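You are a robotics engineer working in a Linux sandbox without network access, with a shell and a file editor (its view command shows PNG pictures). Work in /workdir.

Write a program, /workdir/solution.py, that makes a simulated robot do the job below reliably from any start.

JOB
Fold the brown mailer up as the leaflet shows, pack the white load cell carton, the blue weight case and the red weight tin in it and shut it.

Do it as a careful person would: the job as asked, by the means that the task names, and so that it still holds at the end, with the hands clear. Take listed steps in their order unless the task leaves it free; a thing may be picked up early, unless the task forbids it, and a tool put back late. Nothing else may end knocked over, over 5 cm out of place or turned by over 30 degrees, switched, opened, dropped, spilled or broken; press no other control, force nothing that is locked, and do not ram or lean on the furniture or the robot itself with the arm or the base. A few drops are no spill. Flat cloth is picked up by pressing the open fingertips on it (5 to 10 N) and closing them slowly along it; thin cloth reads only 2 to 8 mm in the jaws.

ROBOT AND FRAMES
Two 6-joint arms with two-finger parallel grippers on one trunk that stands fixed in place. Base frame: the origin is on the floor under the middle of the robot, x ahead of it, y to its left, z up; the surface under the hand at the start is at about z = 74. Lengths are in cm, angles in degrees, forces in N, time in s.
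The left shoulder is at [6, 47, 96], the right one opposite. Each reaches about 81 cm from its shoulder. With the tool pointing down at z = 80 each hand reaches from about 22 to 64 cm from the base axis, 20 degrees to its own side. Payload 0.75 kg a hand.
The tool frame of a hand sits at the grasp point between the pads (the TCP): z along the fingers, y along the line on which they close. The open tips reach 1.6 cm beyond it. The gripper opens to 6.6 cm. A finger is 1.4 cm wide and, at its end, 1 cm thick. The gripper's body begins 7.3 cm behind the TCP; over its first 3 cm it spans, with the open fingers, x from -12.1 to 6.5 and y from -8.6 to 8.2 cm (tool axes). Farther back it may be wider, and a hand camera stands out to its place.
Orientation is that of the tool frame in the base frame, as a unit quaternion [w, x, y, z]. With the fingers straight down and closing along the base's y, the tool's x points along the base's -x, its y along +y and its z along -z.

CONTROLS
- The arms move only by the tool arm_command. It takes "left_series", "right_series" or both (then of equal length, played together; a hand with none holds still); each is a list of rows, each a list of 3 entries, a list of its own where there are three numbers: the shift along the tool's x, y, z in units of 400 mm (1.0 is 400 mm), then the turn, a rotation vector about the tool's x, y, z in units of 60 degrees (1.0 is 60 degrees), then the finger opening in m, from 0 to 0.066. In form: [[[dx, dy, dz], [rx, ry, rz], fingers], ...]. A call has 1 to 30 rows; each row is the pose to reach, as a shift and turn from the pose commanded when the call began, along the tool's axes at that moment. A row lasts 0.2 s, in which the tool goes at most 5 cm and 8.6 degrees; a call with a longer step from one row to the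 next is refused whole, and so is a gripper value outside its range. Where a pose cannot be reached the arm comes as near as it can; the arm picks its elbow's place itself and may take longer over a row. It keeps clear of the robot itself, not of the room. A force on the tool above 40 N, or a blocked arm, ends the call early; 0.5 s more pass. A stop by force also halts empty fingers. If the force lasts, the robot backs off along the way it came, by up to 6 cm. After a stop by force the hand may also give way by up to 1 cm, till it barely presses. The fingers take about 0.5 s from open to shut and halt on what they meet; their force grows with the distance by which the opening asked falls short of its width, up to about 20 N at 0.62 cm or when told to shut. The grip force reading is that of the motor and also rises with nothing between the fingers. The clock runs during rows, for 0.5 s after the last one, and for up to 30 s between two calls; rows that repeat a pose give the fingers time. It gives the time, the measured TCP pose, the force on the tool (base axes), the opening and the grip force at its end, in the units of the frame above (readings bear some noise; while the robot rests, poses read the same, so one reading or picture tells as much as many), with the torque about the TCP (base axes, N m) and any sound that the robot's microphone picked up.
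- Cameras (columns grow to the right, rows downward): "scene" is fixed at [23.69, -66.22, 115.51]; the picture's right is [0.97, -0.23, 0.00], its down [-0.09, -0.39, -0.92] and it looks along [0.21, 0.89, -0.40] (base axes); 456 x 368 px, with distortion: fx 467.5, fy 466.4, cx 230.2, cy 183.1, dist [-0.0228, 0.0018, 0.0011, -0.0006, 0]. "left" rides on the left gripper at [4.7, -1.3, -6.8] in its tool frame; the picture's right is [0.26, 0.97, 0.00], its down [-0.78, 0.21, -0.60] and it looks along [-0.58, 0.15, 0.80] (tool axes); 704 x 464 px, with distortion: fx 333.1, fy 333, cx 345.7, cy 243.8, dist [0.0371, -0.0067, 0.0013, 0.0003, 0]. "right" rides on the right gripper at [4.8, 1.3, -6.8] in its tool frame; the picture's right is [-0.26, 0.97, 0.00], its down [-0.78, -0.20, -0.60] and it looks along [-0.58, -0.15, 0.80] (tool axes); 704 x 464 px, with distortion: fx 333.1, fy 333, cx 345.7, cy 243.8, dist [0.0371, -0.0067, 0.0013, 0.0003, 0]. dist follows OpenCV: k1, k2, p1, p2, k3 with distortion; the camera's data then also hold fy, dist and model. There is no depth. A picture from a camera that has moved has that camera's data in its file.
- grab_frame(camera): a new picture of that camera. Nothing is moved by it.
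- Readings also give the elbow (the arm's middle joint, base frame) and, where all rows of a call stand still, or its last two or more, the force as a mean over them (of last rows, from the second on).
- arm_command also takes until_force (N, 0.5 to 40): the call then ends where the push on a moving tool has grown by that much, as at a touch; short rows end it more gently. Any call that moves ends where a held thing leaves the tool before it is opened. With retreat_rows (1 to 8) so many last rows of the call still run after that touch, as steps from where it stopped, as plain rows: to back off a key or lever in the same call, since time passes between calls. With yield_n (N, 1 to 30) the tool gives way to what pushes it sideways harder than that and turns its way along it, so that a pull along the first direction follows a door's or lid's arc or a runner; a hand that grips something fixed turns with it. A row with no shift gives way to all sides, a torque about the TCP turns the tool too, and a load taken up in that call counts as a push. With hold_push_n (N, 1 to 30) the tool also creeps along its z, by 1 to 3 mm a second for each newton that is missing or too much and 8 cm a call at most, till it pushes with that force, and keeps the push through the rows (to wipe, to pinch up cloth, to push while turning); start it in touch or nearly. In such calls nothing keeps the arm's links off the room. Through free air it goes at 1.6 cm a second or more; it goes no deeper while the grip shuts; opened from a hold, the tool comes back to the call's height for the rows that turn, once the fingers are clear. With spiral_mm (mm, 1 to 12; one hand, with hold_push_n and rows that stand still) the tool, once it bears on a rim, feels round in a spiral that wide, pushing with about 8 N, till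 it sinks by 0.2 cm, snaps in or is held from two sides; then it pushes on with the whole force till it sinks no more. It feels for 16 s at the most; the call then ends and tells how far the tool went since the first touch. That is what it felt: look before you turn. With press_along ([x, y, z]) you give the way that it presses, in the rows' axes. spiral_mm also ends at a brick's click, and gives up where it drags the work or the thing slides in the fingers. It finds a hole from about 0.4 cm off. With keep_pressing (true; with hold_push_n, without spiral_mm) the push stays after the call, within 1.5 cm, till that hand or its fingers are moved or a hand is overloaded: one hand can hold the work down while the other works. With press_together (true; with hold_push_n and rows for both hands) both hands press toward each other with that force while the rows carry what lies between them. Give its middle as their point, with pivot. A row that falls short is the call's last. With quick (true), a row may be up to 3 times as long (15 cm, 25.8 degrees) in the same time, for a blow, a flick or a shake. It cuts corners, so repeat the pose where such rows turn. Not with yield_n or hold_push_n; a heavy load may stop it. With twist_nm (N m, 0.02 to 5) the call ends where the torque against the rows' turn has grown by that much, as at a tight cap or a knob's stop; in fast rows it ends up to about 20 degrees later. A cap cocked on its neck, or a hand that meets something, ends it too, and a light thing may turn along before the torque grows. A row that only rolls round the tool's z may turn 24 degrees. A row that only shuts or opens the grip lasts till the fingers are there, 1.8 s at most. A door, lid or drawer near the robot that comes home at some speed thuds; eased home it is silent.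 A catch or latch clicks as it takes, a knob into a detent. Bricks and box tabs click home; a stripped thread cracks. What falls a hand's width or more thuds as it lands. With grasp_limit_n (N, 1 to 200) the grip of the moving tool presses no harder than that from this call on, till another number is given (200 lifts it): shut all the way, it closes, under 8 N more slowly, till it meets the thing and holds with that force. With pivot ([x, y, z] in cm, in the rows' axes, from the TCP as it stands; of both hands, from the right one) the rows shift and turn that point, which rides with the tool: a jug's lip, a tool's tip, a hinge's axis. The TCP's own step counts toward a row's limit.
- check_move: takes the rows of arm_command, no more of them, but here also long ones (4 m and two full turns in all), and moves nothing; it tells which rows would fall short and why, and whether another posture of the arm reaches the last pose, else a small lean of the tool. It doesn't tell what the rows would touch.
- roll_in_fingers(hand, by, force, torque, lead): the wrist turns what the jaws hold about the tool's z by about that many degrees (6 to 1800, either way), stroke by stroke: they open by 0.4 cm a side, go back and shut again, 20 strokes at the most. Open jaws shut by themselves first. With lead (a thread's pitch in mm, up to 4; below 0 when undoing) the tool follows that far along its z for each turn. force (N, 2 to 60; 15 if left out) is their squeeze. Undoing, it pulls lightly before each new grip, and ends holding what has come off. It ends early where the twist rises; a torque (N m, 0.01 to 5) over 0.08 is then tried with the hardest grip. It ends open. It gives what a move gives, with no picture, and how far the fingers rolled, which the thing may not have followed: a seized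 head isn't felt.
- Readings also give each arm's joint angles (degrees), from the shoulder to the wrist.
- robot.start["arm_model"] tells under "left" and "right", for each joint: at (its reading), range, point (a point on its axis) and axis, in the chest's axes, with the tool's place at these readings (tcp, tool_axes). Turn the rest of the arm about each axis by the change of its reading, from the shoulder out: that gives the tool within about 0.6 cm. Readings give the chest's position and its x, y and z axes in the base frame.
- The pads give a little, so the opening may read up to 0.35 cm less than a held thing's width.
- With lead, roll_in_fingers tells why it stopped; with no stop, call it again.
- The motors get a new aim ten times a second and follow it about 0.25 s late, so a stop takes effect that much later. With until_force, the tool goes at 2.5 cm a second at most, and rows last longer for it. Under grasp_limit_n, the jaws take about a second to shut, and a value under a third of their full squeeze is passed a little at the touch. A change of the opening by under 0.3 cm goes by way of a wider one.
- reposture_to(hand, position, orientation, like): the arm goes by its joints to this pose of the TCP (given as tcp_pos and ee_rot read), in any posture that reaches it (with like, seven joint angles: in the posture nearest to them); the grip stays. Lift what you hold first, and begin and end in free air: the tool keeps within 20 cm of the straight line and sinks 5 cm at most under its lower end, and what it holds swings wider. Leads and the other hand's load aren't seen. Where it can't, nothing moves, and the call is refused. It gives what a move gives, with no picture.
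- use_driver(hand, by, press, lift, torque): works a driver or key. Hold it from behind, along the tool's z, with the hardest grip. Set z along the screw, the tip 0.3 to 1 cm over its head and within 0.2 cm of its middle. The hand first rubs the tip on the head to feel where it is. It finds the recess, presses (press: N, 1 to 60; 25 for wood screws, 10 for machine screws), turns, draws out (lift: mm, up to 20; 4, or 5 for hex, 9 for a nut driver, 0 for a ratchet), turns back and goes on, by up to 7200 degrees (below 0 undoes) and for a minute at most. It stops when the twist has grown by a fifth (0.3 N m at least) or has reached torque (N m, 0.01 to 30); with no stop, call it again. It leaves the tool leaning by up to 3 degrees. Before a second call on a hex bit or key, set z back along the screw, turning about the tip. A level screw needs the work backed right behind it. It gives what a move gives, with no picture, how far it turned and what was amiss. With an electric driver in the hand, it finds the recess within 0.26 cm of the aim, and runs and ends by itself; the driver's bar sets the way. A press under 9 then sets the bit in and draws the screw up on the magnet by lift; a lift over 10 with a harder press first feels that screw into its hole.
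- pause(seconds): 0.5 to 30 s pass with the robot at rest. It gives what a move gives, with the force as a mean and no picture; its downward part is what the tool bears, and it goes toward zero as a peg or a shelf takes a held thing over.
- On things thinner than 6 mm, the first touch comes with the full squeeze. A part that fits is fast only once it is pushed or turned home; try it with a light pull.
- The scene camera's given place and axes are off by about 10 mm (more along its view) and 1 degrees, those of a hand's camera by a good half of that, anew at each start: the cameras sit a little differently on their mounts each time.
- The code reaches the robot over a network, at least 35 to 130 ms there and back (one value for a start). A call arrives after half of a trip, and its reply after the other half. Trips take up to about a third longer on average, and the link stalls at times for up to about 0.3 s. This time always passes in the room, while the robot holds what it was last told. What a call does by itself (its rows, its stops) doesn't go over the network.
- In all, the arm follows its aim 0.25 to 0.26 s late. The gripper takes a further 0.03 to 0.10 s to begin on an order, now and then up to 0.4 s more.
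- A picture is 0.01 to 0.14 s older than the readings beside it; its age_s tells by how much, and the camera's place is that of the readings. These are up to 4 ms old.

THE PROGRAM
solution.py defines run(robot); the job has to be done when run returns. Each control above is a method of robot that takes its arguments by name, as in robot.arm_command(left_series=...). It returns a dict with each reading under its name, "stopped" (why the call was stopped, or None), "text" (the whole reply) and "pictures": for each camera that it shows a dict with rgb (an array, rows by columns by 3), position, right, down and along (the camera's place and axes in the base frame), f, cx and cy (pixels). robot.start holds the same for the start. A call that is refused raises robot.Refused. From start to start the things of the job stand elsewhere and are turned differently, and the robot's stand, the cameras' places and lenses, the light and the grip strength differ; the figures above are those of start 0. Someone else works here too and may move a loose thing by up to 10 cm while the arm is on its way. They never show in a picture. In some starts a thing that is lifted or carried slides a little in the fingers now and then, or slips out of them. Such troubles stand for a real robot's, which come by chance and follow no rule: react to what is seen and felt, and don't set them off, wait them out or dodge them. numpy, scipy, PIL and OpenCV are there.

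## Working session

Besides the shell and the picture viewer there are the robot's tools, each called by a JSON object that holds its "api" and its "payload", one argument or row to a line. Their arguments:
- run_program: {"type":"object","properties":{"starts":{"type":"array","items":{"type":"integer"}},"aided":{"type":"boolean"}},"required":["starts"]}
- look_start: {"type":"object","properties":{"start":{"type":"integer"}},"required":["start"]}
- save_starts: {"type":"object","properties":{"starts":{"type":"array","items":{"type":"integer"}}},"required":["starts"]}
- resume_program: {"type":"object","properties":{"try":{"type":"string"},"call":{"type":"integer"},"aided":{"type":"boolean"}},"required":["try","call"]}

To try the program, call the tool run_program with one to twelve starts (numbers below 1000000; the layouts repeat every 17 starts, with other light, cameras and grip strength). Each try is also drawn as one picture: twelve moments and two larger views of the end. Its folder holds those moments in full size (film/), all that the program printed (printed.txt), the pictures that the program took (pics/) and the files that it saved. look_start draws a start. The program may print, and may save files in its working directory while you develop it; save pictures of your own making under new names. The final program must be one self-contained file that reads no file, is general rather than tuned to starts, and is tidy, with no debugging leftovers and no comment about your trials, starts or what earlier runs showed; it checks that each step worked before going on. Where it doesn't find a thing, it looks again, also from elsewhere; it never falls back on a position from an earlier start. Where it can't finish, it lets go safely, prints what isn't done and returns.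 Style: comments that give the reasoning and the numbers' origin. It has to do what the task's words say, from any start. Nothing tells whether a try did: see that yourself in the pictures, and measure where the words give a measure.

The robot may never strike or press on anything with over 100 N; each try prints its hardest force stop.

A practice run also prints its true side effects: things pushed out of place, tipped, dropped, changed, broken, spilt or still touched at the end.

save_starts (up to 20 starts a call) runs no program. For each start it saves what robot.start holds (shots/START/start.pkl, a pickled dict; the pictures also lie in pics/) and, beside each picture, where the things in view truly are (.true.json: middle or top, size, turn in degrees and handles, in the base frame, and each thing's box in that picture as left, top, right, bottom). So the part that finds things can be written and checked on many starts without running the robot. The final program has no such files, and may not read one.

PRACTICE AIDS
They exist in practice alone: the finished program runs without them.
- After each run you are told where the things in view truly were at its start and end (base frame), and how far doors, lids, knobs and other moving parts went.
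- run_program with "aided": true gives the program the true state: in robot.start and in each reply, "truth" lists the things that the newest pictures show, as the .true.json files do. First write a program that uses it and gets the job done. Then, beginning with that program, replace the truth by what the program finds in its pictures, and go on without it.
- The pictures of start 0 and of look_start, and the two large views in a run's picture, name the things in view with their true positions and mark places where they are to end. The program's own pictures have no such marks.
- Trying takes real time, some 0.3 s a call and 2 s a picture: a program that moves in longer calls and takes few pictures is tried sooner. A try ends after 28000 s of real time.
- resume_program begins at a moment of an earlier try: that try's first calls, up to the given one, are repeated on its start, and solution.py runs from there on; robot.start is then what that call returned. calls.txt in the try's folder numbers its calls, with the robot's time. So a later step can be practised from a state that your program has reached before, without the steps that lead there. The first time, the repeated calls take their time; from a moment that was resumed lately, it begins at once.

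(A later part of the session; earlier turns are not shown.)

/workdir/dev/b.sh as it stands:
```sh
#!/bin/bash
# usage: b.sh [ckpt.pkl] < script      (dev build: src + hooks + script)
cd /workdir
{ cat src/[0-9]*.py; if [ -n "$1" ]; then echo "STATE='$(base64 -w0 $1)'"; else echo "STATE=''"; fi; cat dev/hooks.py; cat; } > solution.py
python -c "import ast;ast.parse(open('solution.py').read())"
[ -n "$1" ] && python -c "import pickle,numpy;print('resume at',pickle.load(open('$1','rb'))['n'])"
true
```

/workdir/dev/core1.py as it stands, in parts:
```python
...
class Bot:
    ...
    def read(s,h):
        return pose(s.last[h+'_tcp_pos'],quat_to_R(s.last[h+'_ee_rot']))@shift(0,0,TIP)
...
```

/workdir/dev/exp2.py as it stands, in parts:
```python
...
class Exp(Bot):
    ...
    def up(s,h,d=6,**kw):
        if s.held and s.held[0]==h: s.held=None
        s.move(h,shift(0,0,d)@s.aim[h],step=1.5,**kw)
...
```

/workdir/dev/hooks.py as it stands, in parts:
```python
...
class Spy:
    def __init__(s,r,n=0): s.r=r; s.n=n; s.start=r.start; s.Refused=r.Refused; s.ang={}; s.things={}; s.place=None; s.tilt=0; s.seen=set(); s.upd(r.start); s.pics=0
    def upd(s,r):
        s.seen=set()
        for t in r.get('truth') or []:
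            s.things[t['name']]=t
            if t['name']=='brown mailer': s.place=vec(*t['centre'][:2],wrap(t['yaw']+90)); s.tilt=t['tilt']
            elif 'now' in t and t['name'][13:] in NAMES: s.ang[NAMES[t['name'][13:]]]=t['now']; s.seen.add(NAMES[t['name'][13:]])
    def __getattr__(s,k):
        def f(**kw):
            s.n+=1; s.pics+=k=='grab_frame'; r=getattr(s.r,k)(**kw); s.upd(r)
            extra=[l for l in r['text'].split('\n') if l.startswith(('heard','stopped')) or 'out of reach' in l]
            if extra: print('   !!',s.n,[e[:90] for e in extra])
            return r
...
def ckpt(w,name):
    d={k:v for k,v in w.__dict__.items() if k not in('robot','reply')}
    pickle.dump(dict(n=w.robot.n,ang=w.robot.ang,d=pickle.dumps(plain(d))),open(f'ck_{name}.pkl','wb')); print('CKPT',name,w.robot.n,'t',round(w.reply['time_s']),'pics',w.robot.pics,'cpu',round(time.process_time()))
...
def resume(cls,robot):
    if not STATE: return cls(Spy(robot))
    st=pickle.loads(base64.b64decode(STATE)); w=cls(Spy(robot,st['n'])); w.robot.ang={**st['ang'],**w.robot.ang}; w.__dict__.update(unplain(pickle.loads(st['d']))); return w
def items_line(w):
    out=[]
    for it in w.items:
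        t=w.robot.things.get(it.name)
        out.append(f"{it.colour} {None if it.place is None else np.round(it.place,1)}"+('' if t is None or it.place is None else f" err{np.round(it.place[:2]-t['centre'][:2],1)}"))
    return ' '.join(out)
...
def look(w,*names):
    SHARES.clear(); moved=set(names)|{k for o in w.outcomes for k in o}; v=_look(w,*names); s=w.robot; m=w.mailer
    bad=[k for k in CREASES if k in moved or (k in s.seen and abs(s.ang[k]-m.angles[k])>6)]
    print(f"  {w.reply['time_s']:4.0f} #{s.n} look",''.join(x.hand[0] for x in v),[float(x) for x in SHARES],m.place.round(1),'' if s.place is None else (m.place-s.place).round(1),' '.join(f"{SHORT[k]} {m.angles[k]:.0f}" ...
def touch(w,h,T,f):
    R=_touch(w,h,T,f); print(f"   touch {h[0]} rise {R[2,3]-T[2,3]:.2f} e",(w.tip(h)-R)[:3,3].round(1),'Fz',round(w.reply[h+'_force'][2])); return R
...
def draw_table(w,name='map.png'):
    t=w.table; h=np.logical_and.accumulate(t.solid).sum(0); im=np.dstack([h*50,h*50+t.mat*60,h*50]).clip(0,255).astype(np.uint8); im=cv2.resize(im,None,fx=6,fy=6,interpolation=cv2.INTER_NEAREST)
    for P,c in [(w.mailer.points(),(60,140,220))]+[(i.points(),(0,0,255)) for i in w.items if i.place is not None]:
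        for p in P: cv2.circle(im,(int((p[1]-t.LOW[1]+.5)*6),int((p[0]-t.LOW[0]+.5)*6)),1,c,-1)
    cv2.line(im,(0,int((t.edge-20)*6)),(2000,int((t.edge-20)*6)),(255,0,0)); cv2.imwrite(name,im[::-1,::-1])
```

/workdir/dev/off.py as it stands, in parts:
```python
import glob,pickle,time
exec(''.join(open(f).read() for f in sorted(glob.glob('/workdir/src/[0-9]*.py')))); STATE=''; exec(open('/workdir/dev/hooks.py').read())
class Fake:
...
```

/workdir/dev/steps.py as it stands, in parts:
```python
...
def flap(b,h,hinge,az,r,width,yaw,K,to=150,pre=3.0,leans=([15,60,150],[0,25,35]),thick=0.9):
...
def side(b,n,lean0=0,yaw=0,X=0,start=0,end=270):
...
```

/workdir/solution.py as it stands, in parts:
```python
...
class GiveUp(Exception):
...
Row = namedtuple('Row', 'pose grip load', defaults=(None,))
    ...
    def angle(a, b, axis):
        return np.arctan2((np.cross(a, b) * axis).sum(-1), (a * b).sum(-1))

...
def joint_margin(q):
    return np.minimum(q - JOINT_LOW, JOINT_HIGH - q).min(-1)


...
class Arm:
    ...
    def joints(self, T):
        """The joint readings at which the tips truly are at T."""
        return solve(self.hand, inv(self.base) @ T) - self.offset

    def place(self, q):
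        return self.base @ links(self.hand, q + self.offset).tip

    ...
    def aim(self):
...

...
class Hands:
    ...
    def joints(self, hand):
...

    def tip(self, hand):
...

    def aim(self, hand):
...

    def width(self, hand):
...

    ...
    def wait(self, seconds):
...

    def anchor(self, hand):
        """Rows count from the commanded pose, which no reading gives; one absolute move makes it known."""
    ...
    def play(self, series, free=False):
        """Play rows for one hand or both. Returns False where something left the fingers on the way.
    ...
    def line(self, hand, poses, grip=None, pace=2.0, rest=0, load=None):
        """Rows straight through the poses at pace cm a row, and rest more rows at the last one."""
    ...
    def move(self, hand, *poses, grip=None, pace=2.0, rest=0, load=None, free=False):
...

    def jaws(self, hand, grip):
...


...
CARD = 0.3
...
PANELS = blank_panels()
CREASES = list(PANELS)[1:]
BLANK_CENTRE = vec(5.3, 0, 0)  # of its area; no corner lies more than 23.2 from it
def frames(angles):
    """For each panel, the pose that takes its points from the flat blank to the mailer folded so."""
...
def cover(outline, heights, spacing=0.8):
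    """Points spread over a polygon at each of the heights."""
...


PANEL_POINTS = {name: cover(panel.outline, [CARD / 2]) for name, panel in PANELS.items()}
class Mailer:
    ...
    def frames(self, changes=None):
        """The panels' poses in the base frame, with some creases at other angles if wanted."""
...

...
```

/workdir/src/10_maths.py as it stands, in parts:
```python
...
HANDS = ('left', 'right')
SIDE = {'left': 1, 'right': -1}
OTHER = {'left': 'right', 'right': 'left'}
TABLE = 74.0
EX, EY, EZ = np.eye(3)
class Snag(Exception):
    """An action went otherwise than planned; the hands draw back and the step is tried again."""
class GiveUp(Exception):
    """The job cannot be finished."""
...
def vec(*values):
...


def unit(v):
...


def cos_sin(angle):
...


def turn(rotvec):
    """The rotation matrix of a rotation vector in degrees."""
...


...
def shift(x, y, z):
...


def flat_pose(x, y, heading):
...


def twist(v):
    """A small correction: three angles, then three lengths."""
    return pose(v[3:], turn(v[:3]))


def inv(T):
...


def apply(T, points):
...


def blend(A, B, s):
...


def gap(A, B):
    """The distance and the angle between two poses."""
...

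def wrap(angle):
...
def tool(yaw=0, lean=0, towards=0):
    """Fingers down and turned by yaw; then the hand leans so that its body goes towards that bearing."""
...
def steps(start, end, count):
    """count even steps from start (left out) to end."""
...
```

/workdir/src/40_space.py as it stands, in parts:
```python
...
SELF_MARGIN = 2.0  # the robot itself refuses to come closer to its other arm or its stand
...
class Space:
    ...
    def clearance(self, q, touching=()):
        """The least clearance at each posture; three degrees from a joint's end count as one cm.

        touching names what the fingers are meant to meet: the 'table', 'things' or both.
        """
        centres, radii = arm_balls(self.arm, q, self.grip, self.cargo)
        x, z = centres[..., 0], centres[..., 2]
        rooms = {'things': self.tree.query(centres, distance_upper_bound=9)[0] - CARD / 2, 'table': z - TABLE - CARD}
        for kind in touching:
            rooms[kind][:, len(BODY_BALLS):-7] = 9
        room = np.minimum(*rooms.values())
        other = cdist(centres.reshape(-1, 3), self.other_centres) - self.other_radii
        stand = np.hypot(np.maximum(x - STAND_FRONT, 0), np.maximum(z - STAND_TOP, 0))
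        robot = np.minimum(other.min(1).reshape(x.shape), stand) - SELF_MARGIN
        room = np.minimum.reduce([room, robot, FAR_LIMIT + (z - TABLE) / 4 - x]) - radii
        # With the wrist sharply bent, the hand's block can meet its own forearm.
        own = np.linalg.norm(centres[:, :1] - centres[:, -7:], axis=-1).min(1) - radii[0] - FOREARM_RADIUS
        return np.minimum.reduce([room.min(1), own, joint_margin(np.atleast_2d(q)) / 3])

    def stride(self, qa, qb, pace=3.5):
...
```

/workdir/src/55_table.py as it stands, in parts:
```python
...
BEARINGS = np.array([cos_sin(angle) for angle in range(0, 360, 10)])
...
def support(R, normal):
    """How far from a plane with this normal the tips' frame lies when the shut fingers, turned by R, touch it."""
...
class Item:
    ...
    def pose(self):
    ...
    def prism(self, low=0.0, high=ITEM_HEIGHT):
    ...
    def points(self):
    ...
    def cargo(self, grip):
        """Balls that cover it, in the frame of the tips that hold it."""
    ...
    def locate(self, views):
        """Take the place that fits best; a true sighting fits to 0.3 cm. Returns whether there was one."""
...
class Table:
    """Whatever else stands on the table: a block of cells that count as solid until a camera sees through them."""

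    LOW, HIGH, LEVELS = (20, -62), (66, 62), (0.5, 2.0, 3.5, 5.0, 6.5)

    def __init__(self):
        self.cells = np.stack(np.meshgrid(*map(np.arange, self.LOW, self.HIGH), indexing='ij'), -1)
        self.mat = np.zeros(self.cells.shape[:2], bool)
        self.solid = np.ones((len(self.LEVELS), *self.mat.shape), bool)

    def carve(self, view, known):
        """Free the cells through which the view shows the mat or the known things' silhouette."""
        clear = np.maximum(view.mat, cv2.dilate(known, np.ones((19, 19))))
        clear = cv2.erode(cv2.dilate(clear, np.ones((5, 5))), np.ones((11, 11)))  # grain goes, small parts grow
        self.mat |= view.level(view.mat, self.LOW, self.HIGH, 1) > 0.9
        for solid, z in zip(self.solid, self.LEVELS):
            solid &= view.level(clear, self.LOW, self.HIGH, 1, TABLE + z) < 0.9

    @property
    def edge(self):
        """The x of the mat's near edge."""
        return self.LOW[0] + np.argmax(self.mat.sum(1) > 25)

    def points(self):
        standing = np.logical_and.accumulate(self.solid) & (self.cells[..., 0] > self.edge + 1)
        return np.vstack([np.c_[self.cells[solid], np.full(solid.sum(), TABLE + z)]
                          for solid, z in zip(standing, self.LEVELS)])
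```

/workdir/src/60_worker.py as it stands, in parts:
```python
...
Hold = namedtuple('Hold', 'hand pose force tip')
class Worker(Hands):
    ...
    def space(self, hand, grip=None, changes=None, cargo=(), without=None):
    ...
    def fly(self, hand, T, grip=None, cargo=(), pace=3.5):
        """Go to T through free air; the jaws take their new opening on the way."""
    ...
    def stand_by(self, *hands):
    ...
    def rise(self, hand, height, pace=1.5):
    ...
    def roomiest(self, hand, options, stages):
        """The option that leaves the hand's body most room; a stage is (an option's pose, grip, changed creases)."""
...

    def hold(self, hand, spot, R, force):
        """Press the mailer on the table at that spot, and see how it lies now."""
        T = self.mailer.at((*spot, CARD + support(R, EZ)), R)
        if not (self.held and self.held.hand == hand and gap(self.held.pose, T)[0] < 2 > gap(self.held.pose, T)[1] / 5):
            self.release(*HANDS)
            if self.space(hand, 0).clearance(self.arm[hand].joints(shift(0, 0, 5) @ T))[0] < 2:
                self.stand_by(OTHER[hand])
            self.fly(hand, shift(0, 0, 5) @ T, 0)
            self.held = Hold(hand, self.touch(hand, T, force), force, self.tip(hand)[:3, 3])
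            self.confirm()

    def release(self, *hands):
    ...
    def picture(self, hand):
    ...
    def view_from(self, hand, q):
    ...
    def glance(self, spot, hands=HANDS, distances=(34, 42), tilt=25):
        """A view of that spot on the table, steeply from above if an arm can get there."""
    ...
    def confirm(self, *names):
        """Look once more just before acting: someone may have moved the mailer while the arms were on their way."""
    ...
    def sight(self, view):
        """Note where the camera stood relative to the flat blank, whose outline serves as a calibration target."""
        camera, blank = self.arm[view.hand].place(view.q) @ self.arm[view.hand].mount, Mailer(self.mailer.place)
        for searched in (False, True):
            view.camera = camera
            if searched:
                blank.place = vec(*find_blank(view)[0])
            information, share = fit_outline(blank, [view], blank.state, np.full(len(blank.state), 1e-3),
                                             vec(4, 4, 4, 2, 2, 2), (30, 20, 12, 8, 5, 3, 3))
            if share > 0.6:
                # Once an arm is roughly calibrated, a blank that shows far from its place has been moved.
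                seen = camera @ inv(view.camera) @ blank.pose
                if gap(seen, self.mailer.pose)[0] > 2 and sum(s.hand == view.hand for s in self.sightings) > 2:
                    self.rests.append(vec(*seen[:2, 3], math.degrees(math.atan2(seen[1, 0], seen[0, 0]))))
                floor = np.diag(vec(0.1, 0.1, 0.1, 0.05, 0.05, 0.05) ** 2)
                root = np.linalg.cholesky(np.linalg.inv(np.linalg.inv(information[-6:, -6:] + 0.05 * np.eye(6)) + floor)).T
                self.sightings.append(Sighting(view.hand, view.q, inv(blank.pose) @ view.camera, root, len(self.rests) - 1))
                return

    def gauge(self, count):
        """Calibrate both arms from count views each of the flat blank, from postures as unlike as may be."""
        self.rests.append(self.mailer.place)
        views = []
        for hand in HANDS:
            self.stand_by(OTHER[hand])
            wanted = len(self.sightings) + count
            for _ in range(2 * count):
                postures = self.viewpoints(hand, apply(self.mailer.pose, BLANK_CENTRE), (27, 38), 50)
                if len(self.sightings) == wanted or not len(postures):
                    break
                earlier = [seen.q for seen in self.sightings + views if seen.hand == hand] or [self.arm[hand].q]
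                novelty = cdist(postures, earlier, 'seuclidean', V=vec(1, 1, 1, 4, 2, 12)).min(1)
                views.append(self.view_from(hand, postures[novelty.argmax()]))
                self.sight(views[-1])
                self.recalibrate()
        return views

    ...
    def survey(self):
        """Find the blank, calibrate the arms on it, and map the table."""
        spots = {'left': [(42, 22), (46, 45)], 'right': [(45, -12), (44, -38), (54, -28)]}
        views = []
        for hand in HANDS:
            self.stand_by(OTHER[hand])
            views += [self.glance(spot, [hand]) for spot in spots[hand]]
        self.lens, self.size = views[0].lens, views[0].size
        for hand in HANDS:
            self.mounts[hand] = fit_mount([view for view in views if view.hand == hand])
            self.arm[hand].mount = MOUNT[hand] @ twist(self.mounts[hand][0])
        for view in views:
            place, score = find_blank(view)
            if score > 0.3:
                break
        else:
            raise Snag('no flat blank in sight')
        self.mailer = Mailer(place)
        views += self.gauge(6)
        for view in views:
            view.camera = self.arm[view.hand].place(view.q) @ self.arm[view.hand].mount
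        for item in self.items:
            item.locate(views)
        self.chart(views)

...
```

```bash
cd /workdir; python - <<'E'
p='/workdir/src/40_space.py'; s=open(p).read()
s=s.replace('''        return np.minimum.reduce([room.min(1), own, joint_margin(np.atleast_2d(q)) / 3])
''','''        # Its base and upper arm are taken as an upright post of 9 cm radius at the shoulder.
        post = np.hypot(x - 6, centres[..., 1] - 47 * SIDE[self.arm.hand]) - 9 - SELF_MARGIN - radii
        return np.minimum.reduce([room.min(1), own, post[:, :-7].min(1), joint_margin(np.atleast_2d(q)) / 3])
''')
open(p,'w').write(s)
p='/workdir/src/55_table.py'; s=open(p).read()
a=s.index('    def carve(self, view, known):'); b=s.index('    @property\n    def edge')
s=s[:a]+'''    def carve(self, view):
        """Free the cells through which the view shows the mat, as far as it is sharp enough for small parts."""
        clear = cv2.erode(cv2.dilate(view.mat, np.ones((3, 3))), np.ones((9, 9)))  # grain goes, small parts grow
        near = np.linalg.norm(self.cells - view.camera[:2, 3], axis=-1) < 42
        self.mat |= view.level(view.mat, self.LOW, self.HIGH, 1) > 0.9
        for solid, z in zip(self.solid, self.LEVELS):
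            solid &= ~near | (view.level(clear, self.LOW, self.HIGH, 1, TABLE + z) < 0.9)

    def vacate(self, points):
        """Free the cells under a thing that is kept track of by itself."""
        self.solid[:, cKDTree(points[:, :2]).query(self.cells)[0] < 2.5] = False

'''+s[b:]
open(p,'w').write(s)
p='/workdir/src/60_worker.py'; s=open(p).read()
a=s.index('        for item in self.items:\n            item.locate(views)')
s=s[:a]+'''            self.table.carve(view)
        for thing in [item for item in self.items if item.locate(views)] + [self.mailer]:
            self.table.vacate(thing.points())
'''
s=s.replace('''                views.append(self.view_from(hand, postures[novelty.argmax()]))
''','''                travel = abs(postures - self.arm[hand].q).max(1)
                views.append(self.view_from(hand, postures[(novelty - travel / 4).argmax()]))
''')
open(p,'w').write(s)
E
cat > src/70_carry.py <<'E'


# ---------------------------------------------------------------------------------------------- carrying

class Carrier(Worker):
    """Picks the items up and puts them down."""

    def find(self, item):
        """Look where it was last seen, then round about (it may have been moved 10 cm), then all over the table."""
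        spots = [(x, y) for y in (-12, 12, -34, 36) for x in (38, 52)]
        if item.place is not None:
            spots = [item.place[:2] + step for step in ((0, 0), (-6, -9), (6, 9))] + spots
        for spot in spots:
            view = self.glance(spot, distances=(28, 40))
            if self.spot(item, view):
                return
        item.place = None
        raise Snag(f'the {item.name} is nowhere to be seen')

    def spot(self, item, view):
        """Locate the item in one view, on the table or on the floor of the box."""
        item.level = 0.0
        if not item.locate([view]):
            return False
        if self.packed(item):
            item.level = CARD
            item.locate([view])
        self.table.vacate(item.points())
        return True

    def packed(self, item):
        """Whether it lies between the walls, clear of where the tuck flap and the wings will come down."""
        if item.place is None:
            return False
        return (abs(apply(inv(self.mailer.pose), item.points())[:, :2]) < (5.35, 7.5)).all()

    def plan_carry(self, item, targets, costs, most_lean=36):
        """The hand, grip and target (a pose of the item) that leave most room at least cost, or None."""
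        plans = []
        for hand in HANDS:
            def room(poses, grip, touching):
                stack = np.array(poses)
                q = self.arm[hand].joints(np.vstack([stack, shift(0, 0, 3.5) @ stack, shift(0, 0, 7) @ stack]))
                return self.space(hand, grip, without=item).clearance(q, touching).reshape(3, -1).min(0)

            grips = [grip for grip in item.grips() if grip.lean <= most_lean]
            at_pick = room([item.pose() @ grip.pose for grip in grips], self.opening(item), ['table'])
            merit = np.minimum(at_pick, 1.5) - [grip.lean / 50 + grip.width / 4 for grip in grips]
            for k in [k for k in np.argsort(-merit) if at_pick[k] > -0.1][:16]:
                at_put = room([target @ grips[k].pose for target in targets], grips[k].width + 0.6, ['table'])
                turning = abs(self.arm[hand].joints(targets @ grips[k].pose)
                              - self.arm[hand].joints(item.pose() @ grips[k].pose))[:, 5]
                total = np.where(at_put > -0.15, merit[k] + np.minimum(at_put, 1.5) - costs - turning / 400, -np.inf)
                plans.append((total.max(), hand, grips[k], targets[total.argmax()]))
        best = max(plans, key=lambda plan: plan[0], default=(-np.inf,))
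        return best[1:] if best[0] > -np.inf else None

    def opening(self, item):
        return min(6.6, item.length + 2.2, item.width + 2.4)

    def holds(self, hand, grip):
        return grip.width - 0.7 < self.width(hand) < grip.width + 0.4  # the pads give by up to 0.35

    def pick(self, hand, item, grip):
        """Look closely from above, where the arm's errors are the same as at the grip, and take the item."""
        expected, T = item.pose(), item.pose() @ grip.pose
        perches = [shift(0, 0, up) @ T @ shift(back, 0, 0) for up in (8, 11, 14) for back in (3, 1, 0)]
        room = self.space(hand, 6.6).clearance(self.arm[hand].joints(np.array(perches)))
        self.fly(hand, perches[np.minimum(room, 1.5).argmax()], 6.6)
        if not self.spot(item, self.picture(hand)):
            self.find(item)
        item.place[2] = min((item.place[2] + turn for turn in item.headings) if len(item.headings) == 2 else
                            [heading_of(expected)], key=lambda heading: abs(wrap(heading - heading_of(expected))))
        if gap(expected, item.pose())[0] > 1.2 or gap(expected, item.pose())[1] > 10:
            raise Snag(f'the {item.name} has moved')
        T = item.pose() @ grip.pose
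        if gap(self.aim(hand), T)[0] > 16:
            self.fly(hand, shift(0, 0, 8) @ T)
        self.move(hand, shift(0, 0, 7) @ T, shift(0, 0, 2.3) @ T, grip=self.opening(item), rest=1, free=True)
        self.move(hand, T, pace=0.8, rest=1)
        self.jaws(hand, 0)
        if not self.holds(hand, grip):
            self.jaws(hand, self.opening(item))
            raise Snag(f'the fingers missed the {item.name}')

    def carry(self, item, hand, grip, target):
        self.pick(hand, item, grip)
        T, source, item.place = target @ grip.pose, item.place, None
        try:
            kept = (self.rise(hand, 8 if item.level else 3, 1.2) and self.holds(hand, grip)
                    and self.fly(hand, shift(0, 0, 7.5 if target[2, 3] > TABLE else 3) @ T, 0, item.cargo(grip), 2.5)
                    and self.holds(hand, grip) and self.move(hand, shift(0, 0, 0.6) @ T, pace=1.2, rest=1, free=True)
                    and self.move(hand, T, pace=0.3, rest=1))
        finally:
            under = self.tip(hand) @ inv(grip.pose)
            item.place, item.level = vec(*under[:2, 3], heading_of(under)), target[2, 3] - TABLE
        self.jaws(hand, grip.width + 0.6)
        self.rise(hand, 8 if item.level else 5)
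        if not kept:
            print(f'The {item.name} slipped out of the fingers; looking for it.')

    def park(self, item, reserved):
        """Put the item down where it is clear of the reserved points, of everything else, and easy to pick up."""
        self.stand_by(*HANDS)
        others = [other.points() for other in self.items if other is not item and other.place is not None]
        taken = cKDTree(np.vstack([self.table.points(), *others])[:, :2])
        barred = cKDTree(reserved[:, :2])
        spots = np.array(list(itertools.product(np.arange(self.table.edge + 4, 60, 1.5), np.arange(-44, 45, 1.5))))
        spots = spots[(np.hypot(spots[:, 0] - 6, abs(spots[:, 1]) - 47) < 57) & (taken.query(spots)[0] > item.width / 2)
                      & (barred.query(spots)[0] > item.width / 2)]
        targets = np.array([flat_pose(*spot, heading) for spot in spots for heading in range(0, 360, 30)])
        rims = (item.prism()[:36] @ targets[:, :3, :3].transpose(0, 2, 1) + targets[:, None, :3, 3])[..., :2]
        room = np.minimum(taken.query(rims)[0].min(1) - 0.7, barred.query(rims)[0].min(1) - 1.5)
        costs = np.linalg.norm(targets[:, :2, 3] - item.place[:2], axis=1) / 25 - np.minimum(room, 2)
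        order = [k for k in np.argsort(costs) if room[k] > 0 and rims[k, :, 0].min() > self.table.edge + 1]
        order = order[:100] + order[100::max(1, len(order) // 200)]
        plan = order and self.plan_carry(item, targets[order], costs[order])
        if not plan:
            raise Snag(f'there is no way to move the {item.name} aside')
        self.carry(item, *plan)

    def pack(self, item):
        """Put it in its slot, or as near to it as the others allow. Far things are first brought nearer."""
        self.stand_by(*HANDS)
        x, y, heading = item.slot
        others = [other.points() for other in self.items if other is not item and self.packed(other)]
        taken = cKDTree(np.vstack([(0, 0, 0), *others])[:, :2])
        targets, costs = [], []
        for dx, dy in itertools.product((0, -0.3, 0.3, -0.7, 0.7), (0, -0.3, 0.3, -0.7, 0.7)):
            T = self.mailer.at((x + dx, y + dy, CARD), turn(EZ * heading))
            rim = apply(T, item.prism())
            room = min(taken.query(rim[:, :2])[0].min(), *(vec(5.2, 7.3) - abs(apply(inv(self.mailer.pose), rim)[:, :2]).max(0)))
            if room > 0.1:
                targets += [T @ pose((0, 0, 0), turn(EZ * spin)) for spin in item.headings]
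                costs += [math.hypot(dx, dy) - 3 * min(room, 0.5)] * len(item.headings)
        if not targets:
            raise Snag(f'there is no room in the box for the {item.name}')
        plan = self.plan_carry(item, np.array(targets), np.array(costs), 24)
        if plan:
            self.carry(item, *plan)
        else:
            self.park(item, np.vstack([self.mailer.points(), apply(self.mailer.pose, cover(BEARINGS * 14, [0]))]))
E
python - <<'E'
p='/workdir/src/10_maths.py'; s=open(p).read()
s=s.replace('''def twist(v):''','''def heading_of(T):
    return math.degrees(math.atan2(T[1, 0], T[0, 0]))


def twist(v):''')
open(p,'w').write(s)
p='/workdir/src/60_worker.py'; s=open(p).read()
s=s.replace('math.degrees(math.atan2(seen[1, 0], seen[0, 0]))','heading_of(seen)')
open(p,'w').write(s)
E
cat > src/80_fold.py <<'E'


# ---------------------------------------------------------------------------------------------- folding the box

# Creased card springs back to two thirds of (peak angle - 10.5) if the peak is held for 20 s. So walls and ears
# are bent to about 150 degrees to stand at 85. Each push needs the other hand to hold the card, in line with it.
DWELL = 20
WING_GRIP = pose((18, 9.6, CARD / 2), turn(EZ * -10) @ tool(0, 90, 90))
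# Where the blank is worked on: short of the table's far side while it is flat, then clear of the near edge,
# and last where both hands reach into the box and round its lid.
WORK, FOLD, PACK = vec(35.8, 7, 0), vec(41.5, 6.5, 0), vec(35.3, 1.5, 4)
# For each push: the holding hand, its spot on the card, its orientation (out of the other's way) and force.
HOLDS = {'left wing': ('right', (13.2, -5.5), tool(50, 35, -130), 12),
         'back': ('right', (-3.5, -5), tool(90, 25, -165), 15),
         'front': ('right', (2, -10), tool(68, 33, -78), 15),
         'left': ('right', (-0.8, -4.5), tool(170, 18, -95), 15),
         'right': ('left', (0, 4), tool(90, 22, 92), 14)}
EAR_PUSHES = {'left front ear': tool(-185, 30, 80), 'left back ear': tool(-170, 38, 115),
              'right front ear': tool(170, 30, -78), 'right back ear': tool(140, 33, -115)}


class Folder(Carrier):
    """Slides the blank into place and folds its walls. Poses and loads here are in the mailer's frame."""

    def work(self, hand, rows):
        """Play rows while the holding hand bears the reaction; where that hand gives way, the mailer has too."""
        M = self.mailer.pose
        loads = [np.zeros(6) if row.load is None else np.resize(np.r_[row.load, 0, 0, 0], 6) for row in rows]
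        loads = [(load.reshape(2, 3) @ M[:3, :3].T).ravel() for load in loads]
        series = {hand: [Row(M @ row.pose, row.grip, load) for row, load in zip(rows, loads)]}
        held = self.held
        if held:
            series[held.hand] = [Row(held.pose, 0, -held.force * EZ - load[:3] * vec(1, 1, 0)) for load in loads]
        finished = self.play(series)
        if held:
            self.held = held._replace(tip=self.tip(held.hand)[:3, 3])
            self.mailer.place = self.mailer.place + (self.held.tip - held.tip) * vec(1, 1, 0)
        return finished

    def tow(self, place):
        """One stroke of sliding the blank under pressed fingertips: one hand shifts it, two also turn it.

        The card creeps under the fingers and follows some 88 % of their way.
        """
        centre, goal = (apply(flat_pose(*p), BLANK_CENTRE) for p in (self.mailer.place, place))
        way, swing = (goal - centre) / 0.88, np.clip(wrap(place[2] - self.mailer.place[2]) / 0.88, -45, 45)
        if np.linalg.norm(way) > 4 or abs(swing) < 2.5:
            swing, spots = 0, {'left' if centre[1] > 0 else 'right': centre}
        else:
            # Fingertips land on cells of card that lie at least 2 cm inside its outline.
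            card = self.mailer.points()
            card = card[cKDTree(card).query(card, 22)[0][:, -1] < 1.9]
            card = card[[np.linalg.norm(card[near].mean(0) - p) < 0.45 for p, near in
                         zip(card, cKDTree(self.mailer.points()).query_ball_point(card, 0))]] if False else card
            spots = {hand: min(self.inner_points(), key=lambda p: np.linalg.norm(
                p - centre - turn(EZ * -swing / 2) @ vec(0, 11.5 * SIDE[hand], 0))) for hand in HANDS}
        self.stand_by(*(set(HANDS) - set(spots)))
        landed = {}
        for hand, spot in spots.items():
            R = tool(0, 10 if len(spots) == 2 else 0, 130 * SIDE[hand])
            T = pose((*spot[:2], TABLE + CARD + support(R, EZ)), R)
            self.fly(hand, shift(0, 0, 4) @ T, 0)
            landed[hand] = self.touch(hand, T, 7)
        series, count = {}, math.ceil((np.linalg.norm(way) + abs(swing) / 5) / 0.6)
        for hand, T in landed.items():
            path = [T[:3, 3] + way * s + (turn(EZ * swing * s) - np.eye(3)) @ (T[:3, 3] - centre) for s in steps(0, 1, count)]
            drags = unit(np.diff([T[:3, 3], *path], axis=0)) * 2.5  # the table's friction
            series[hand] = [Row(pose(p, T[:3, :3]), 0, drag - 7 * EZ) for p, drag in zip(path, drags)]
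            series[hand] += [series[hand][-1]._replace(load=-7 * EZ)] * 2
        self.play(series)
        self.play({hand: self.line(hand, [shift(0, 0, 1) @ self.aim(hand)], pace=0.3)
                   + [Row(shift(0, 0, 4) @ self.aim(hand), 0)] for hand in landed})
        heading = self.mailer.place[2] + swing * 0.88
        self.mailer.place = np.r_[(centre + way * 0.88 - turn(EZ * heading) @ BLANK_CENTRE)[:2], heading]

    def inner_points(self):
        """Points of the blank that have card all round them for 2 cm."""
        card = self.mailer.points()
        ring = np.c_[BEARINGS[::3] * 2.6, np.zeros(12)]
        return card[cKDTree(card).query(card[:, None] + ring)[0].max(1) < 0.65]

    def catch_edge(self, hand, T, outward):
        """Slide a fingertip along the table up to the card's edge, and press it there so that friction can lift it."""
        def at(out, up=0.0):
            return self.mailer.pose @ shift(*(outward * out + EZ * up)) @ T

        self.fly(hand, at(0.7, 4), 0)
        level = self.touch(hand, at(0.7), 2)[2, 3] - at(0.7)[2, 3]
        n, before = self.mailer.pose[:3, :3] @ outward, -0.7
        for force in (3, 4.5, 6, 7.5):  # the table's friction may stop the finger short
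            self.move(hand, at(-0.1, level), pace=0.4, rest=2, load=-force * n - 2 * EZ)
            depth = (at(0)[:3, 3] - self.tip(hand)[:3, 3]) @ n
            if depth > 0.1 or (depth > -0.3 and depth - before < 0.08):
                break
            before = depth
        self.play({hand: [Row(at(-0.1, level + 0.12 * s), 0, -(force + (3 - force) * s) * n - 2 * (1 - s) * EZ)
                          for s in np.linspace(0, 1, 10)]})

    def swing(self, hand, stance, hinge, axis, angles, width):
        """Bend a crease through the angles. stance(angle) gives the hand's pose, the point pushed and a preload.

        The arms are soft, so the crease's resistance (0.025 N cm a degree and cm, less than half of that once
        it yields at 10.5 degrees) is allowed for, and more is added while the finger lags.
        """
        def row(angle):
            T, point, preload = stance(angle)
            tangent = np.cross(axis, point - hinge)
            moment = 0.025 * width * max(0, min(angle, 10.5 + 0.445 * (angle - 10.5)))
            force = unit(tangent) * np.clip(moment / np.linalg.norm(tangent) + extra, -2, 14) + preload
            return Row(T, 0, np.r_[force, np.cross(point - T[:3, 3], force)])

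        extra = 0
        for start, end in zip(angles, angles[1:]):
            count = math.ceil(max(2, abs(end - start) / 4, gap(stance(start)[0], stance(end)[0])[0] / 0.8))
            self.work(hand, [row(angle) for angle in steps(start, end, count)])
            T, point, _ = stance(end)
            reached = apply(inv(self.mailer.pose) @ self.tip(hand) @ inv(T), point)
            extra += 1.5 * (point - reached) @ unit(np.cross(axis, point - hinge))

    def lift_flap(self, hand, name, spot, bearing, length, width, yaw, peak):
        """Raise a flat flap by friction on its edge, slip the finger under it, and bend it over to the peak angle."""
        outward, hinge = vec(*cos_sin(bearing), 0), vec(*spot, CARD / 2)

        def way(angle):
            return outward * cos_sin(angle)[0] + EZ * cos_sin(angle)[1]

        def stance(angle):
            lean = np.interp(angle, (15, 60, 150), (0, 25, 35))
            depth = np.interp(angle, (0, 30, 45, 65, 85), (0, 0.1, 0.3, 0.9, 1.3))
            on_edge = angle + lean < 90  # first the finger's side meets the edge, then its end meets the flap's face
            point = hinge + way(angle - 90) * CARD / 2 + way(angle) * (length - depth * (not on_edge))
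            corner = point - way(90 - lean) * depth * on_edge
            return (pose(corner + way(-lean) * 0.9, tool(yaw, lean, bearing)), point,
                    -way(angle) * np.interp(angle, (45, 70), (3, 0)))

        start = self.mailer.angles[name] - 12
        if start < 15:
            start = 1.5
            self.catch_edge(hand, stance(0)[0], outward)
        else:
            self.fly(hand, self.mailer.pose @ shift(*(outward * 2.5 + EZ)) @ stance(start)[0], 0)
            self.move(hand, self.mailer.pose @ stance(start)[0], pace=0.8)
        self.swing(hand, stance, hinge, np.cross(outward, EZ), [*np.arange(start, peak - 4, 10), peak, peak], width)
        if peak > 100:
            self.wait(DWELL)
        self.work(hand, [Row(stance(angle)[0], 0) for angle in np.arange(peak - 5, 0.55 * peak - 12, -5)])
        self.move(hand, shift(*(self.mailer.pose[:3, :3] @ outward * 2 + 6 * EZ)) @ self.aim(hand))

    def lift_wing(self):
        """The lid's left wing is raised first, as a handle: the back wall has no free edge of its own."""
        self.hold(*HOLDS['left wing'])
        self.outcomes = [{'left wing': 45}, {'left wing': 5}]
        self.lift_flap('left', 'left wing', (18.1, 7.7), 90, 4.85, 10, 0, 98)

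    def raise_back(self):
        """Pinch the wing and carry it so that the back wall bends over while the lid folds away behind it."""
        wing = self.mailer.angles['left wing']
        course = np.array([(0, 0, max(wing, 48)), (20, 0, 35), (40, 0, 20), (60, 0, 10), (100, -5, 0), (115, -17, 0),
                           (130, -40, 0), (155, -88, 0)])  # back wall, lid and wing; the hand stays above the walls

        def grip_at(back, lid, wing):
            return frames({'back': back, 'lid': lid, 'left wing': wing})['left wing'] @ WING_GRIP

        def stance(back):
            lid, wing = (np.interp(back, course[:, 0], column) for column in course.T[1:])
            return grip_at(back, lid, wing), apply(frames({'back': back})['back'], (11.42, 5, CARD / 2)), np.zeros(3)

        self.hold(*HOLDS['back'], 'left wing')
        start, wing = max(0, self.mailer.angles['back']), self.mailer.angles['left wing']
        # Over the table the hand cannot lie flatter than a wing at 48 degrees; it is lowered to meet a flatter one.
        steep = max(wing, 48 - start)
        T = self.mailer.pose @ grip_at(start, self.mailer.angles['lid'], steep)
        under = T @ shift(0, 0, 0) 
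        under[:3, 3] += self.mailer.frames({'left wing': steep})['left wing'][:3, 2] * math.radians(wing - steep) * 4.8
        self.fly('left', under @ shift(0, 0, -5), 2.4)
        self.move('left', under @ shift(0, 0, -3.5), rest=1, free=True)
        self.move('left', under @ shift(0, 0, -2), T, pace=0.7, rest=1)
        self.jaws('left', 0)
        if self.width('left') < 0.08:
            raise Snag('the fingers missed the wing')
        self.outcomes = [{'back': 83, 'lid': -48, 'left wing': 8, 'left back ear': -8, 'right back ear': -8},
                         {'back': 20, 'lid': 0, 'left wing': 30}]
        self.swing('left', stance, PANELS['back'].hinge, PANELS['back'].axis, [*np.arange(start, 151, 10), 155, 155], 17)
        self.wait(DWELL)
        self.move('left', *[self.mailer.pose @ grip_at(*angles) for angles in steps(course[-1], (86, -48, 8), 4)], pace=0.7)
        self.release('right')
        self.move('left', flat_pose(*FOLD + (0.3, 0, 0)) @ grip_at(86, -48, 8), pace=0.7, rest=1)
        self.mailer.place = FOLD.copy()
        self.jaws('left', 3)
        self.move('left', self.aim('left') @ shift(0, 0, -6), pace=1)

    def raise_front(self):
        self.hold(*HOLDS['front'])
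        self.outcomes = [{'front': 85, 'left front ear': 0, 'right front ear': 0}, {'front': 5}]
        self.lift_flap('left', 'front', (-5.65, -6), 180, 5.7, 17, -90, 148)

    def fold_ear(self, name):
        """Push the ear round with a fingertip, low down so that its wall is not bent along."""
        hand, wall, _ = name.split()
        self.hold(*HOLDS[hand])
        F, R = frames(self.mailer.angles)[wall], EAR_PUSHES[name]
        hinge = apply(F, PANELS[name].hinge + EX * (5.65 + 1.6) * (1 if wall == 'back' else -1))
        axis = F[:3, :3] @ PANELS[name].axis

        def stance(angle):
            spoke = turn(axis * angle) @ EY * SIDE[hand]
            face = np.cross(spoke, axis)
            return pose(hinge + 3.7 * spoke + face * (support(R, face) + CARD / 2), R), hinge + 3.7 * spoke, np.zeros(3)

        start = self.mailer.angles[name] - 15
        T = self.mailer.pose @ stance(start)[0]
        self.fly(hand, shift(0, 4 * SIDE[hand], 2) @ T if start < 15 else shift(0, 0, 6) @ T, 0)
        self.move(hand, T, pace=1.5, free=True)
        self.outcomes = [{name: 87}, {name: 10}]
        self.swing(hand, stance, hinge, axis, [start, *np.arange(start + 30, 140, 20), 148, 148], 5.3)
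        self.wait(DWELL)
        self.work(hand, [Row(stance(angle)[0], 0) for angle in range(142, 75, -6)])
        self.move(hand, shift(0, 2 * SIDE[hand], 8) @ self.aim(hand), pace=1.5)

    def pinch_wall(self, hand, R=tool(), x=0.0):
        """Grip the finished double wall on the hand's own side."""
        T = self.mailer.at((x, 8.5 * SIDE[hand], 2.5), R)
        self.fly(hand, shift(0, 0, 6) @ T, 3)
        self.move(hand, T, pace=1.2, rest=1)
        self.jaws(hand, 0)
        if not 0.5 < self.width(hand) < 1.6:  # two layers and their gap measure 0.95
            raise Snag('the fingers missed the wall')
        return T

    def hold_for_side(self, hand):
        if hand == 'right':
            self.hold(*HOLDS['right'])
        elif not (self.held and self.width(self.held.hand) > 0.5):
            self.release(*HANDS)
            self.stand_by('left')
            self.held = Hold('right', self.pinch_wall('right'), 8, self.tip('right')[:3, 3])
            self.confirm()

    def roll_side(self, hand):
        """Lift the side flap by its edge, raise the outer wall, and roll the inner wall over it with open jaws.

        The course is counted by the inner wall's total turn: flat at 0, upright at 90, hanging inside at 270.
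        """
        s, (outer, top, inner) = SIDE[hand], (f'{hand} {part}' for part in ('outer', 'top', 'inner'))
        upright = 6 if hand == 'right' else 0  # the right hand needs this lean to reach

        def way(angle):
            return vec(0, s * cos_sin(angle)[0], cos_sin(angle)[1])

        def resistance(angle):
            return 7.5 * min(1, angle / 12) * (1 + angle / 300)  # N cm for these 11 cm creases

        def stance(total):
            raised = np.interp(total, (50, 141), (0, 91))
            rolled = (total - raised) * np.interp(total, (200, 270), (0.53, 0.5))
            root = vec(0, 8.82 * s, CARD / 2)
            hinge, along, face = root + 5.83 * way(raised) + 0.65 * way(raised + rolled), way(total), way(total - 90)
            lean = np.interp(total, (8, 35, 70, 120, 170, 250, 270), (0, 40, 40, 20, upright, upright, 0))
            depth, on_edge = np.interp(total, (0, 20, 30, 50, 215, 270), (0, 0.1, 0.3, 2.8, 2.8, 1)), total + lean < 90
            point = hinge + face * CARD / 2 + along * (5.48 - depth * (not on_edge))
            corner = point - way(90 - lean) * depth * on_edge + way(-lean) * np.interp(total + lean, (160, 200), (0.9, 0))
            # Late in the roll the second finger keeps the outer wall upright.
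            grip = (np.interp(total, (105, 165), (0, 5)) if total <= 165 else
                    np.clip(8.97 + np.interp(total, (180, 215), (0.6, 0)) - s * corner[1], 0, 5))
            push = resistance(total - raised - rolled) / ((point - hinge) @ along)
            levers = s * np.cross(point - root, [-face, along])[:, 0]
            rub = np.clip((1.2 * resistance(raised) - push * levers[0]) / max(levers[1], 1), 0, push) * (60 < total < 200)
            force = (along * (rub - np.interp(total, (35, 55), (3, 0))) - face * push if total < 215 else
                     -EZ * push * abs(face[2]))
            return pose(corner + way(-lean) * grip / 2, tool(0, lean, 90 * s)), grip, force, point

        def row(total):
            T, grip, force, point = stance(total)
            return Row(T, grip, np.r_[force + extra, np.cross(point - T[:3, 3], force + extra)])

        self.hold_for_side(hand)
        angles, extra = self.mailer.angles, np.zeros(3)
        start = angles[outer] + angles[top] + angles[inner]
        if start > 125:  # it has sprung back from a roll: come down astride it and draw it in again
            start, M = 220, self.mailer.pose
            crest = s * apply(frames(angles)[outer], (0, 13.4 * s, 0))[1]
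            self.fly(hand, M @ pose((0, s * (crest - 2), 9.5), tool(0, upright, 90 * s)), 5.5)
            self.work(hand, [Row(pose((0, s * (crest - 2), z), tool(0, upright, 90 * s)), 5.5) for z in steps(9.5, 4.2, 10)])
            self.work(hand, [Row(blend(inv(M) @ self.aim(hand), stance(220)[0], k), 5.5 + (stance(220)[1] - 5.5) * k)
                             for k in steps(0, 1, 12)])
        elif start > 30:  # its edge is already off the table
            start = 50
            self.fly(hand, self.mailer.pose @ shift(0, 5 * s, 1) @ stance(50)[0], 0)
            self.move(hand, self.mailer.pose @ stance(50)[0], pace=0.8)
        else:
            start = 1.5
            self.catch_edge(hand, stance(0)[0], way(0))
        self.outcomes = [{outer: 90, top: 81, inner: 98}, {outer: 52, top: 50, inner: 64}, {outer: 5, top: 5, inner: 5}]
        for end in range(int(start) // 10 * 10 + 10, 251, 10):
            self.work(hand, [row(total) for total in steps(start, end, 5 if end < 55 else 3)])
            lag = stance(end)[0][:3, 3] - (inv(self.mailer.pose) @ self.tip(hand))[:3, 3]
            start, extra = end, np.clip(extra + lag * vec(1, end > 55, 0), -3, 3)
        self.latch(hand)

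    def latch(self, hand):
        """Squeeze the two walls together low down until the tabs click into the floor's slots."""
        self.heard = ''
        for grip, z in ((2.0, 1.3), (1.5, 1.0), (1.0, 0.9), (0.7, 0.9), (1.1, 0.9), (2.4, 1.2)):
            y = 8.97 - grip / 2 if 1 < grip < 2.2 else 8.5
            rows = [Row(pose((0, SIDE[hand] * y, z), tool()), grip, -3 * EZ)] * 4
            if not self.work(hand, rows):
                self.work(hand, rows)
        self.rise(hand, 7)
        self.press_ridge(hand)

    def press_ridge(self, hand):
        """Tabs that only stand over their slots go home when the wall's top is pressed."""
        R = tool(0, 8, 90 * SIDE[hand]) if hand == 'right' else tool()
        if hand in self.unsure:
            self.anchor(hand)
        self.move(hand, self.mailer.at((0, 8.4 * SIDE[hand], 8), R), grip=0, rest=2, free=True)
        self.move(hand, self.mailer.at((0, 8.4 * SIDE[hand], 6.6), R), pace=0.5)
        for force in (10, 16):
            self.move(hand, self.mailer.at((0, 8.4 * SIDE[hand], 6.1), R), load=-force * EZ, rest=3)
        self.rise(hand, 4)

    def drag(self, place):
        """Move the box by one of its finished walls."""
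        hand = 'right' if self.mailer.place[1] < 9 else 'left'
        self.release(*HANDS)
        self.stand_by(OTHER[hand])
        grip = inv(self.mailer.pose) @ self.pinch_wall(hand, tool(0, 10, 180), -1)
        self.move(hand, flat_pose(*place) @ grip, pace=0.8, rest=1)
        self.mailer.place = place.copy()
        self.jaws(hand, 2.5)
        self.rise(hand, 7)
E
python - <<'E'
p='/workdir/src/80_fold.py'; s=open(p).read()
a=s.index("            # Fingertips land on cells"); b=s.index("            spots = {hand: min(self.inner_points()")
s=s[:a]+s[b:]
s=s.replace('''        under = T @ shift(0, 0, 0) 
        under[:3, 3] += self.mailer.frames({'left wing': steep})['left wing'][:3, 2] * math.radians(wing - steep) * 4.8
''','''        face = self.mailer.frames({'left wing': steep})['left wing'][:3, 2]
        under = shift(*face * math.radians(wing - steep) * 4.8) @ T
''')
open(p,'w').write(s)
p='/workdir/src/60_worker.py'; s=open(p).read()
s=s.replace('def hold(self, hand, spot, R, force):','def hold(self, hand, spot, R, force, *names):').replace('''force, self.tip(hand)[:3, 3])
            self.confirm()''','''force, self.tip(hand)[:3, 3])
            self.confirm(*names)''')
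s=s.replace('''self.mailer.at((*spot, CARD + support(R, EZ)), R)''','''self.mailer.at((*spot, CARD + support(R, EZ)), R)''')
open(p,'w').write(s)
E
cat > src/85_lid.py <<'E'


# ---------------------------------------------------------------------------------------------- the lid

WINGS = ('left wing', 'right wing')


def astride(F, outward, along, grip, roll, tilt, inset, flip):
    """Jaws across a crease of the lid, whose point F is: one finger on the lid, inset from it, one on the flap.

    The closing line is rolled that far from the lid's plane, and the hand tilted along the crease.
    """
    (c, s), (c_tilt, s_tilt) = cos_sin(roll), cos_sin(tilt)
    jaw, back = outward * c + EZ * s, outward * s - EZ * c
    y, z = jaw * flip, -(back * c_tilt + along * s_tilt)
    return F @ pose(-outward * inset - EZ * CARD / 2 + jaw * grip / 2 + back * 0.7 * s_tilt, np.c_[np.cross(y, z), y, z])


def squeeze(angle, reach, roll, slack):
    """The inset and the opening with which rolled jaws hold a flap at that angle, reach cm from its crease."""
    (c, s), (c_roll, s_roll) = cos_sin(angle), cos_sin(roll)
    depth = reach * s + (1 - c) * CARD / 2 + slack
    return depth * c_roll / s_roll - reach * c - s * CARD / 2, depth / s_roll


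class Closer(Folder):
    """Creases the lid's flaps and shuts it. The empty-handed box slides at 1 N, so nothing here pushes it one way."""

    def crease(self, hand, name, grips, course):
        """Pinch a flap and carry it through the course of (its angle, the lid's, seconds to stay there)."""
        def changes(key):
            return {name: key[0], 'lid': key[1]}

        def stance(key, grip):
            return self.mailer.frames(changes(key))[name] @ grip

        self.stand_by(OTHER[hand])
        course = [(max(-8, self.mailer.angles[name]), self.mailer.angles['lid'], 0), *course]
        keys = [course[0], *(key for a, b in zip(course, course[1:]) for key in steps(a, b, 3))]
        grip = self.roomiest(hand, grips, [(lambda grip, key=key: stance(key, grip), 1, changes(key)) for key in keys])
        T = stance(course[0], grip)
        self.fly(hand, T @ shift(0, 0, -4), 4.5)
        self.move(hand, T @ shift(0, 0, -1), pace=1.2, free=True)
        self.move(hand, T, rest=1)
        self.jaws(hand, 0)
        if self.width(hand) < 0.08:
            raise Snag(f'the fingers missed the {name} flap')
        self.outcomes = [{name: 70, 'lid': course[-1][1] - 2}, changes(course[0])]
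        for a, b in zip(course, course[1:]):
            if not self.move(hand, *[stance(key, grip) for key in steps(a, b, 11)], pace=1, rest=1):
                raise Snag(f'the {name} flap slipped out of the fingers')
            if b[2]:
                self.wait(b[2])
        self.jaws(hand, 3)
        self.move(hand, self.aim(hand) @ shift(0, 0, -5), pace=1.2)

    # The flaps are left at about 70 degrees: they then spring against the walls, and that holds the lid shut.
    def crease_tuck(self):
        grips = [pose((25.8, -5.2, CARD / 2), turn(EZ * skew) @ tool(180, 90, -90)) for skew in (10, 20, 30)]
        self.crease('right', 'tuck', grips, [(50, -48, 0), (120, -40, DWELL), (74, -44, 0)])

    def crease_wing(self, hand, then=()):
        s, lid = SIDE[hand], self.mailer.angles['lid']
        grips = [pose((17.6, s * 10.5, CARD / 2), turn(EZ * -s * skew) @ tool(0, 90, 90 * s)) for skew in (9, 12, 15, 19, 24)]
        course = [(50, lid, 0), (120, lid + 4, DWELL), (72, lid + 4, 0)] * int(self.mailer.angles[hand + ' wing'] < 60)
        self.crease(hand, hand + ' wing', grips, course + list(then))

    def follow(self, rows_of, course, count=8):
        """Play, for each hand, the rows that its function makes of the keys along the course."""
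        for a, b in zip(course, course[1:]):
            for _ in range(2):
                if self.play({hand: [row(*key) for key in steps(a, b, count)] for hand, row in rows_of.items()}):
                    break
                a = b

    def best_variant(self, hand, row, variants, course):
        keys = [course[0], *(key for a, b in zip(course, course[1:]) for key in steps(a, b, 2))]
        variant = self.roomiest(hand, variants, [(lambda variant, key=key: row(*key, variant).pose, 4, {'lid': key[0]})
                                                 for key in keys])
        return lambda *key: row(*key, variant)

    def lower_wings(self):
        """Each hand squeezes a wing under the lid, and both swing the lid down till the walls hold the wings."""
        def rows(hand):
            def row(lid, inset, grip, roll, slack, force, variant):
                s = SIDE[hand]
                F = self.mailer.frames({'lid': lid})['lid'] @ shift(19, s * 7.7, CARD / 2 - slack)
                tilt = np.interp(lid, (0, 65), (abs(variant), 15))
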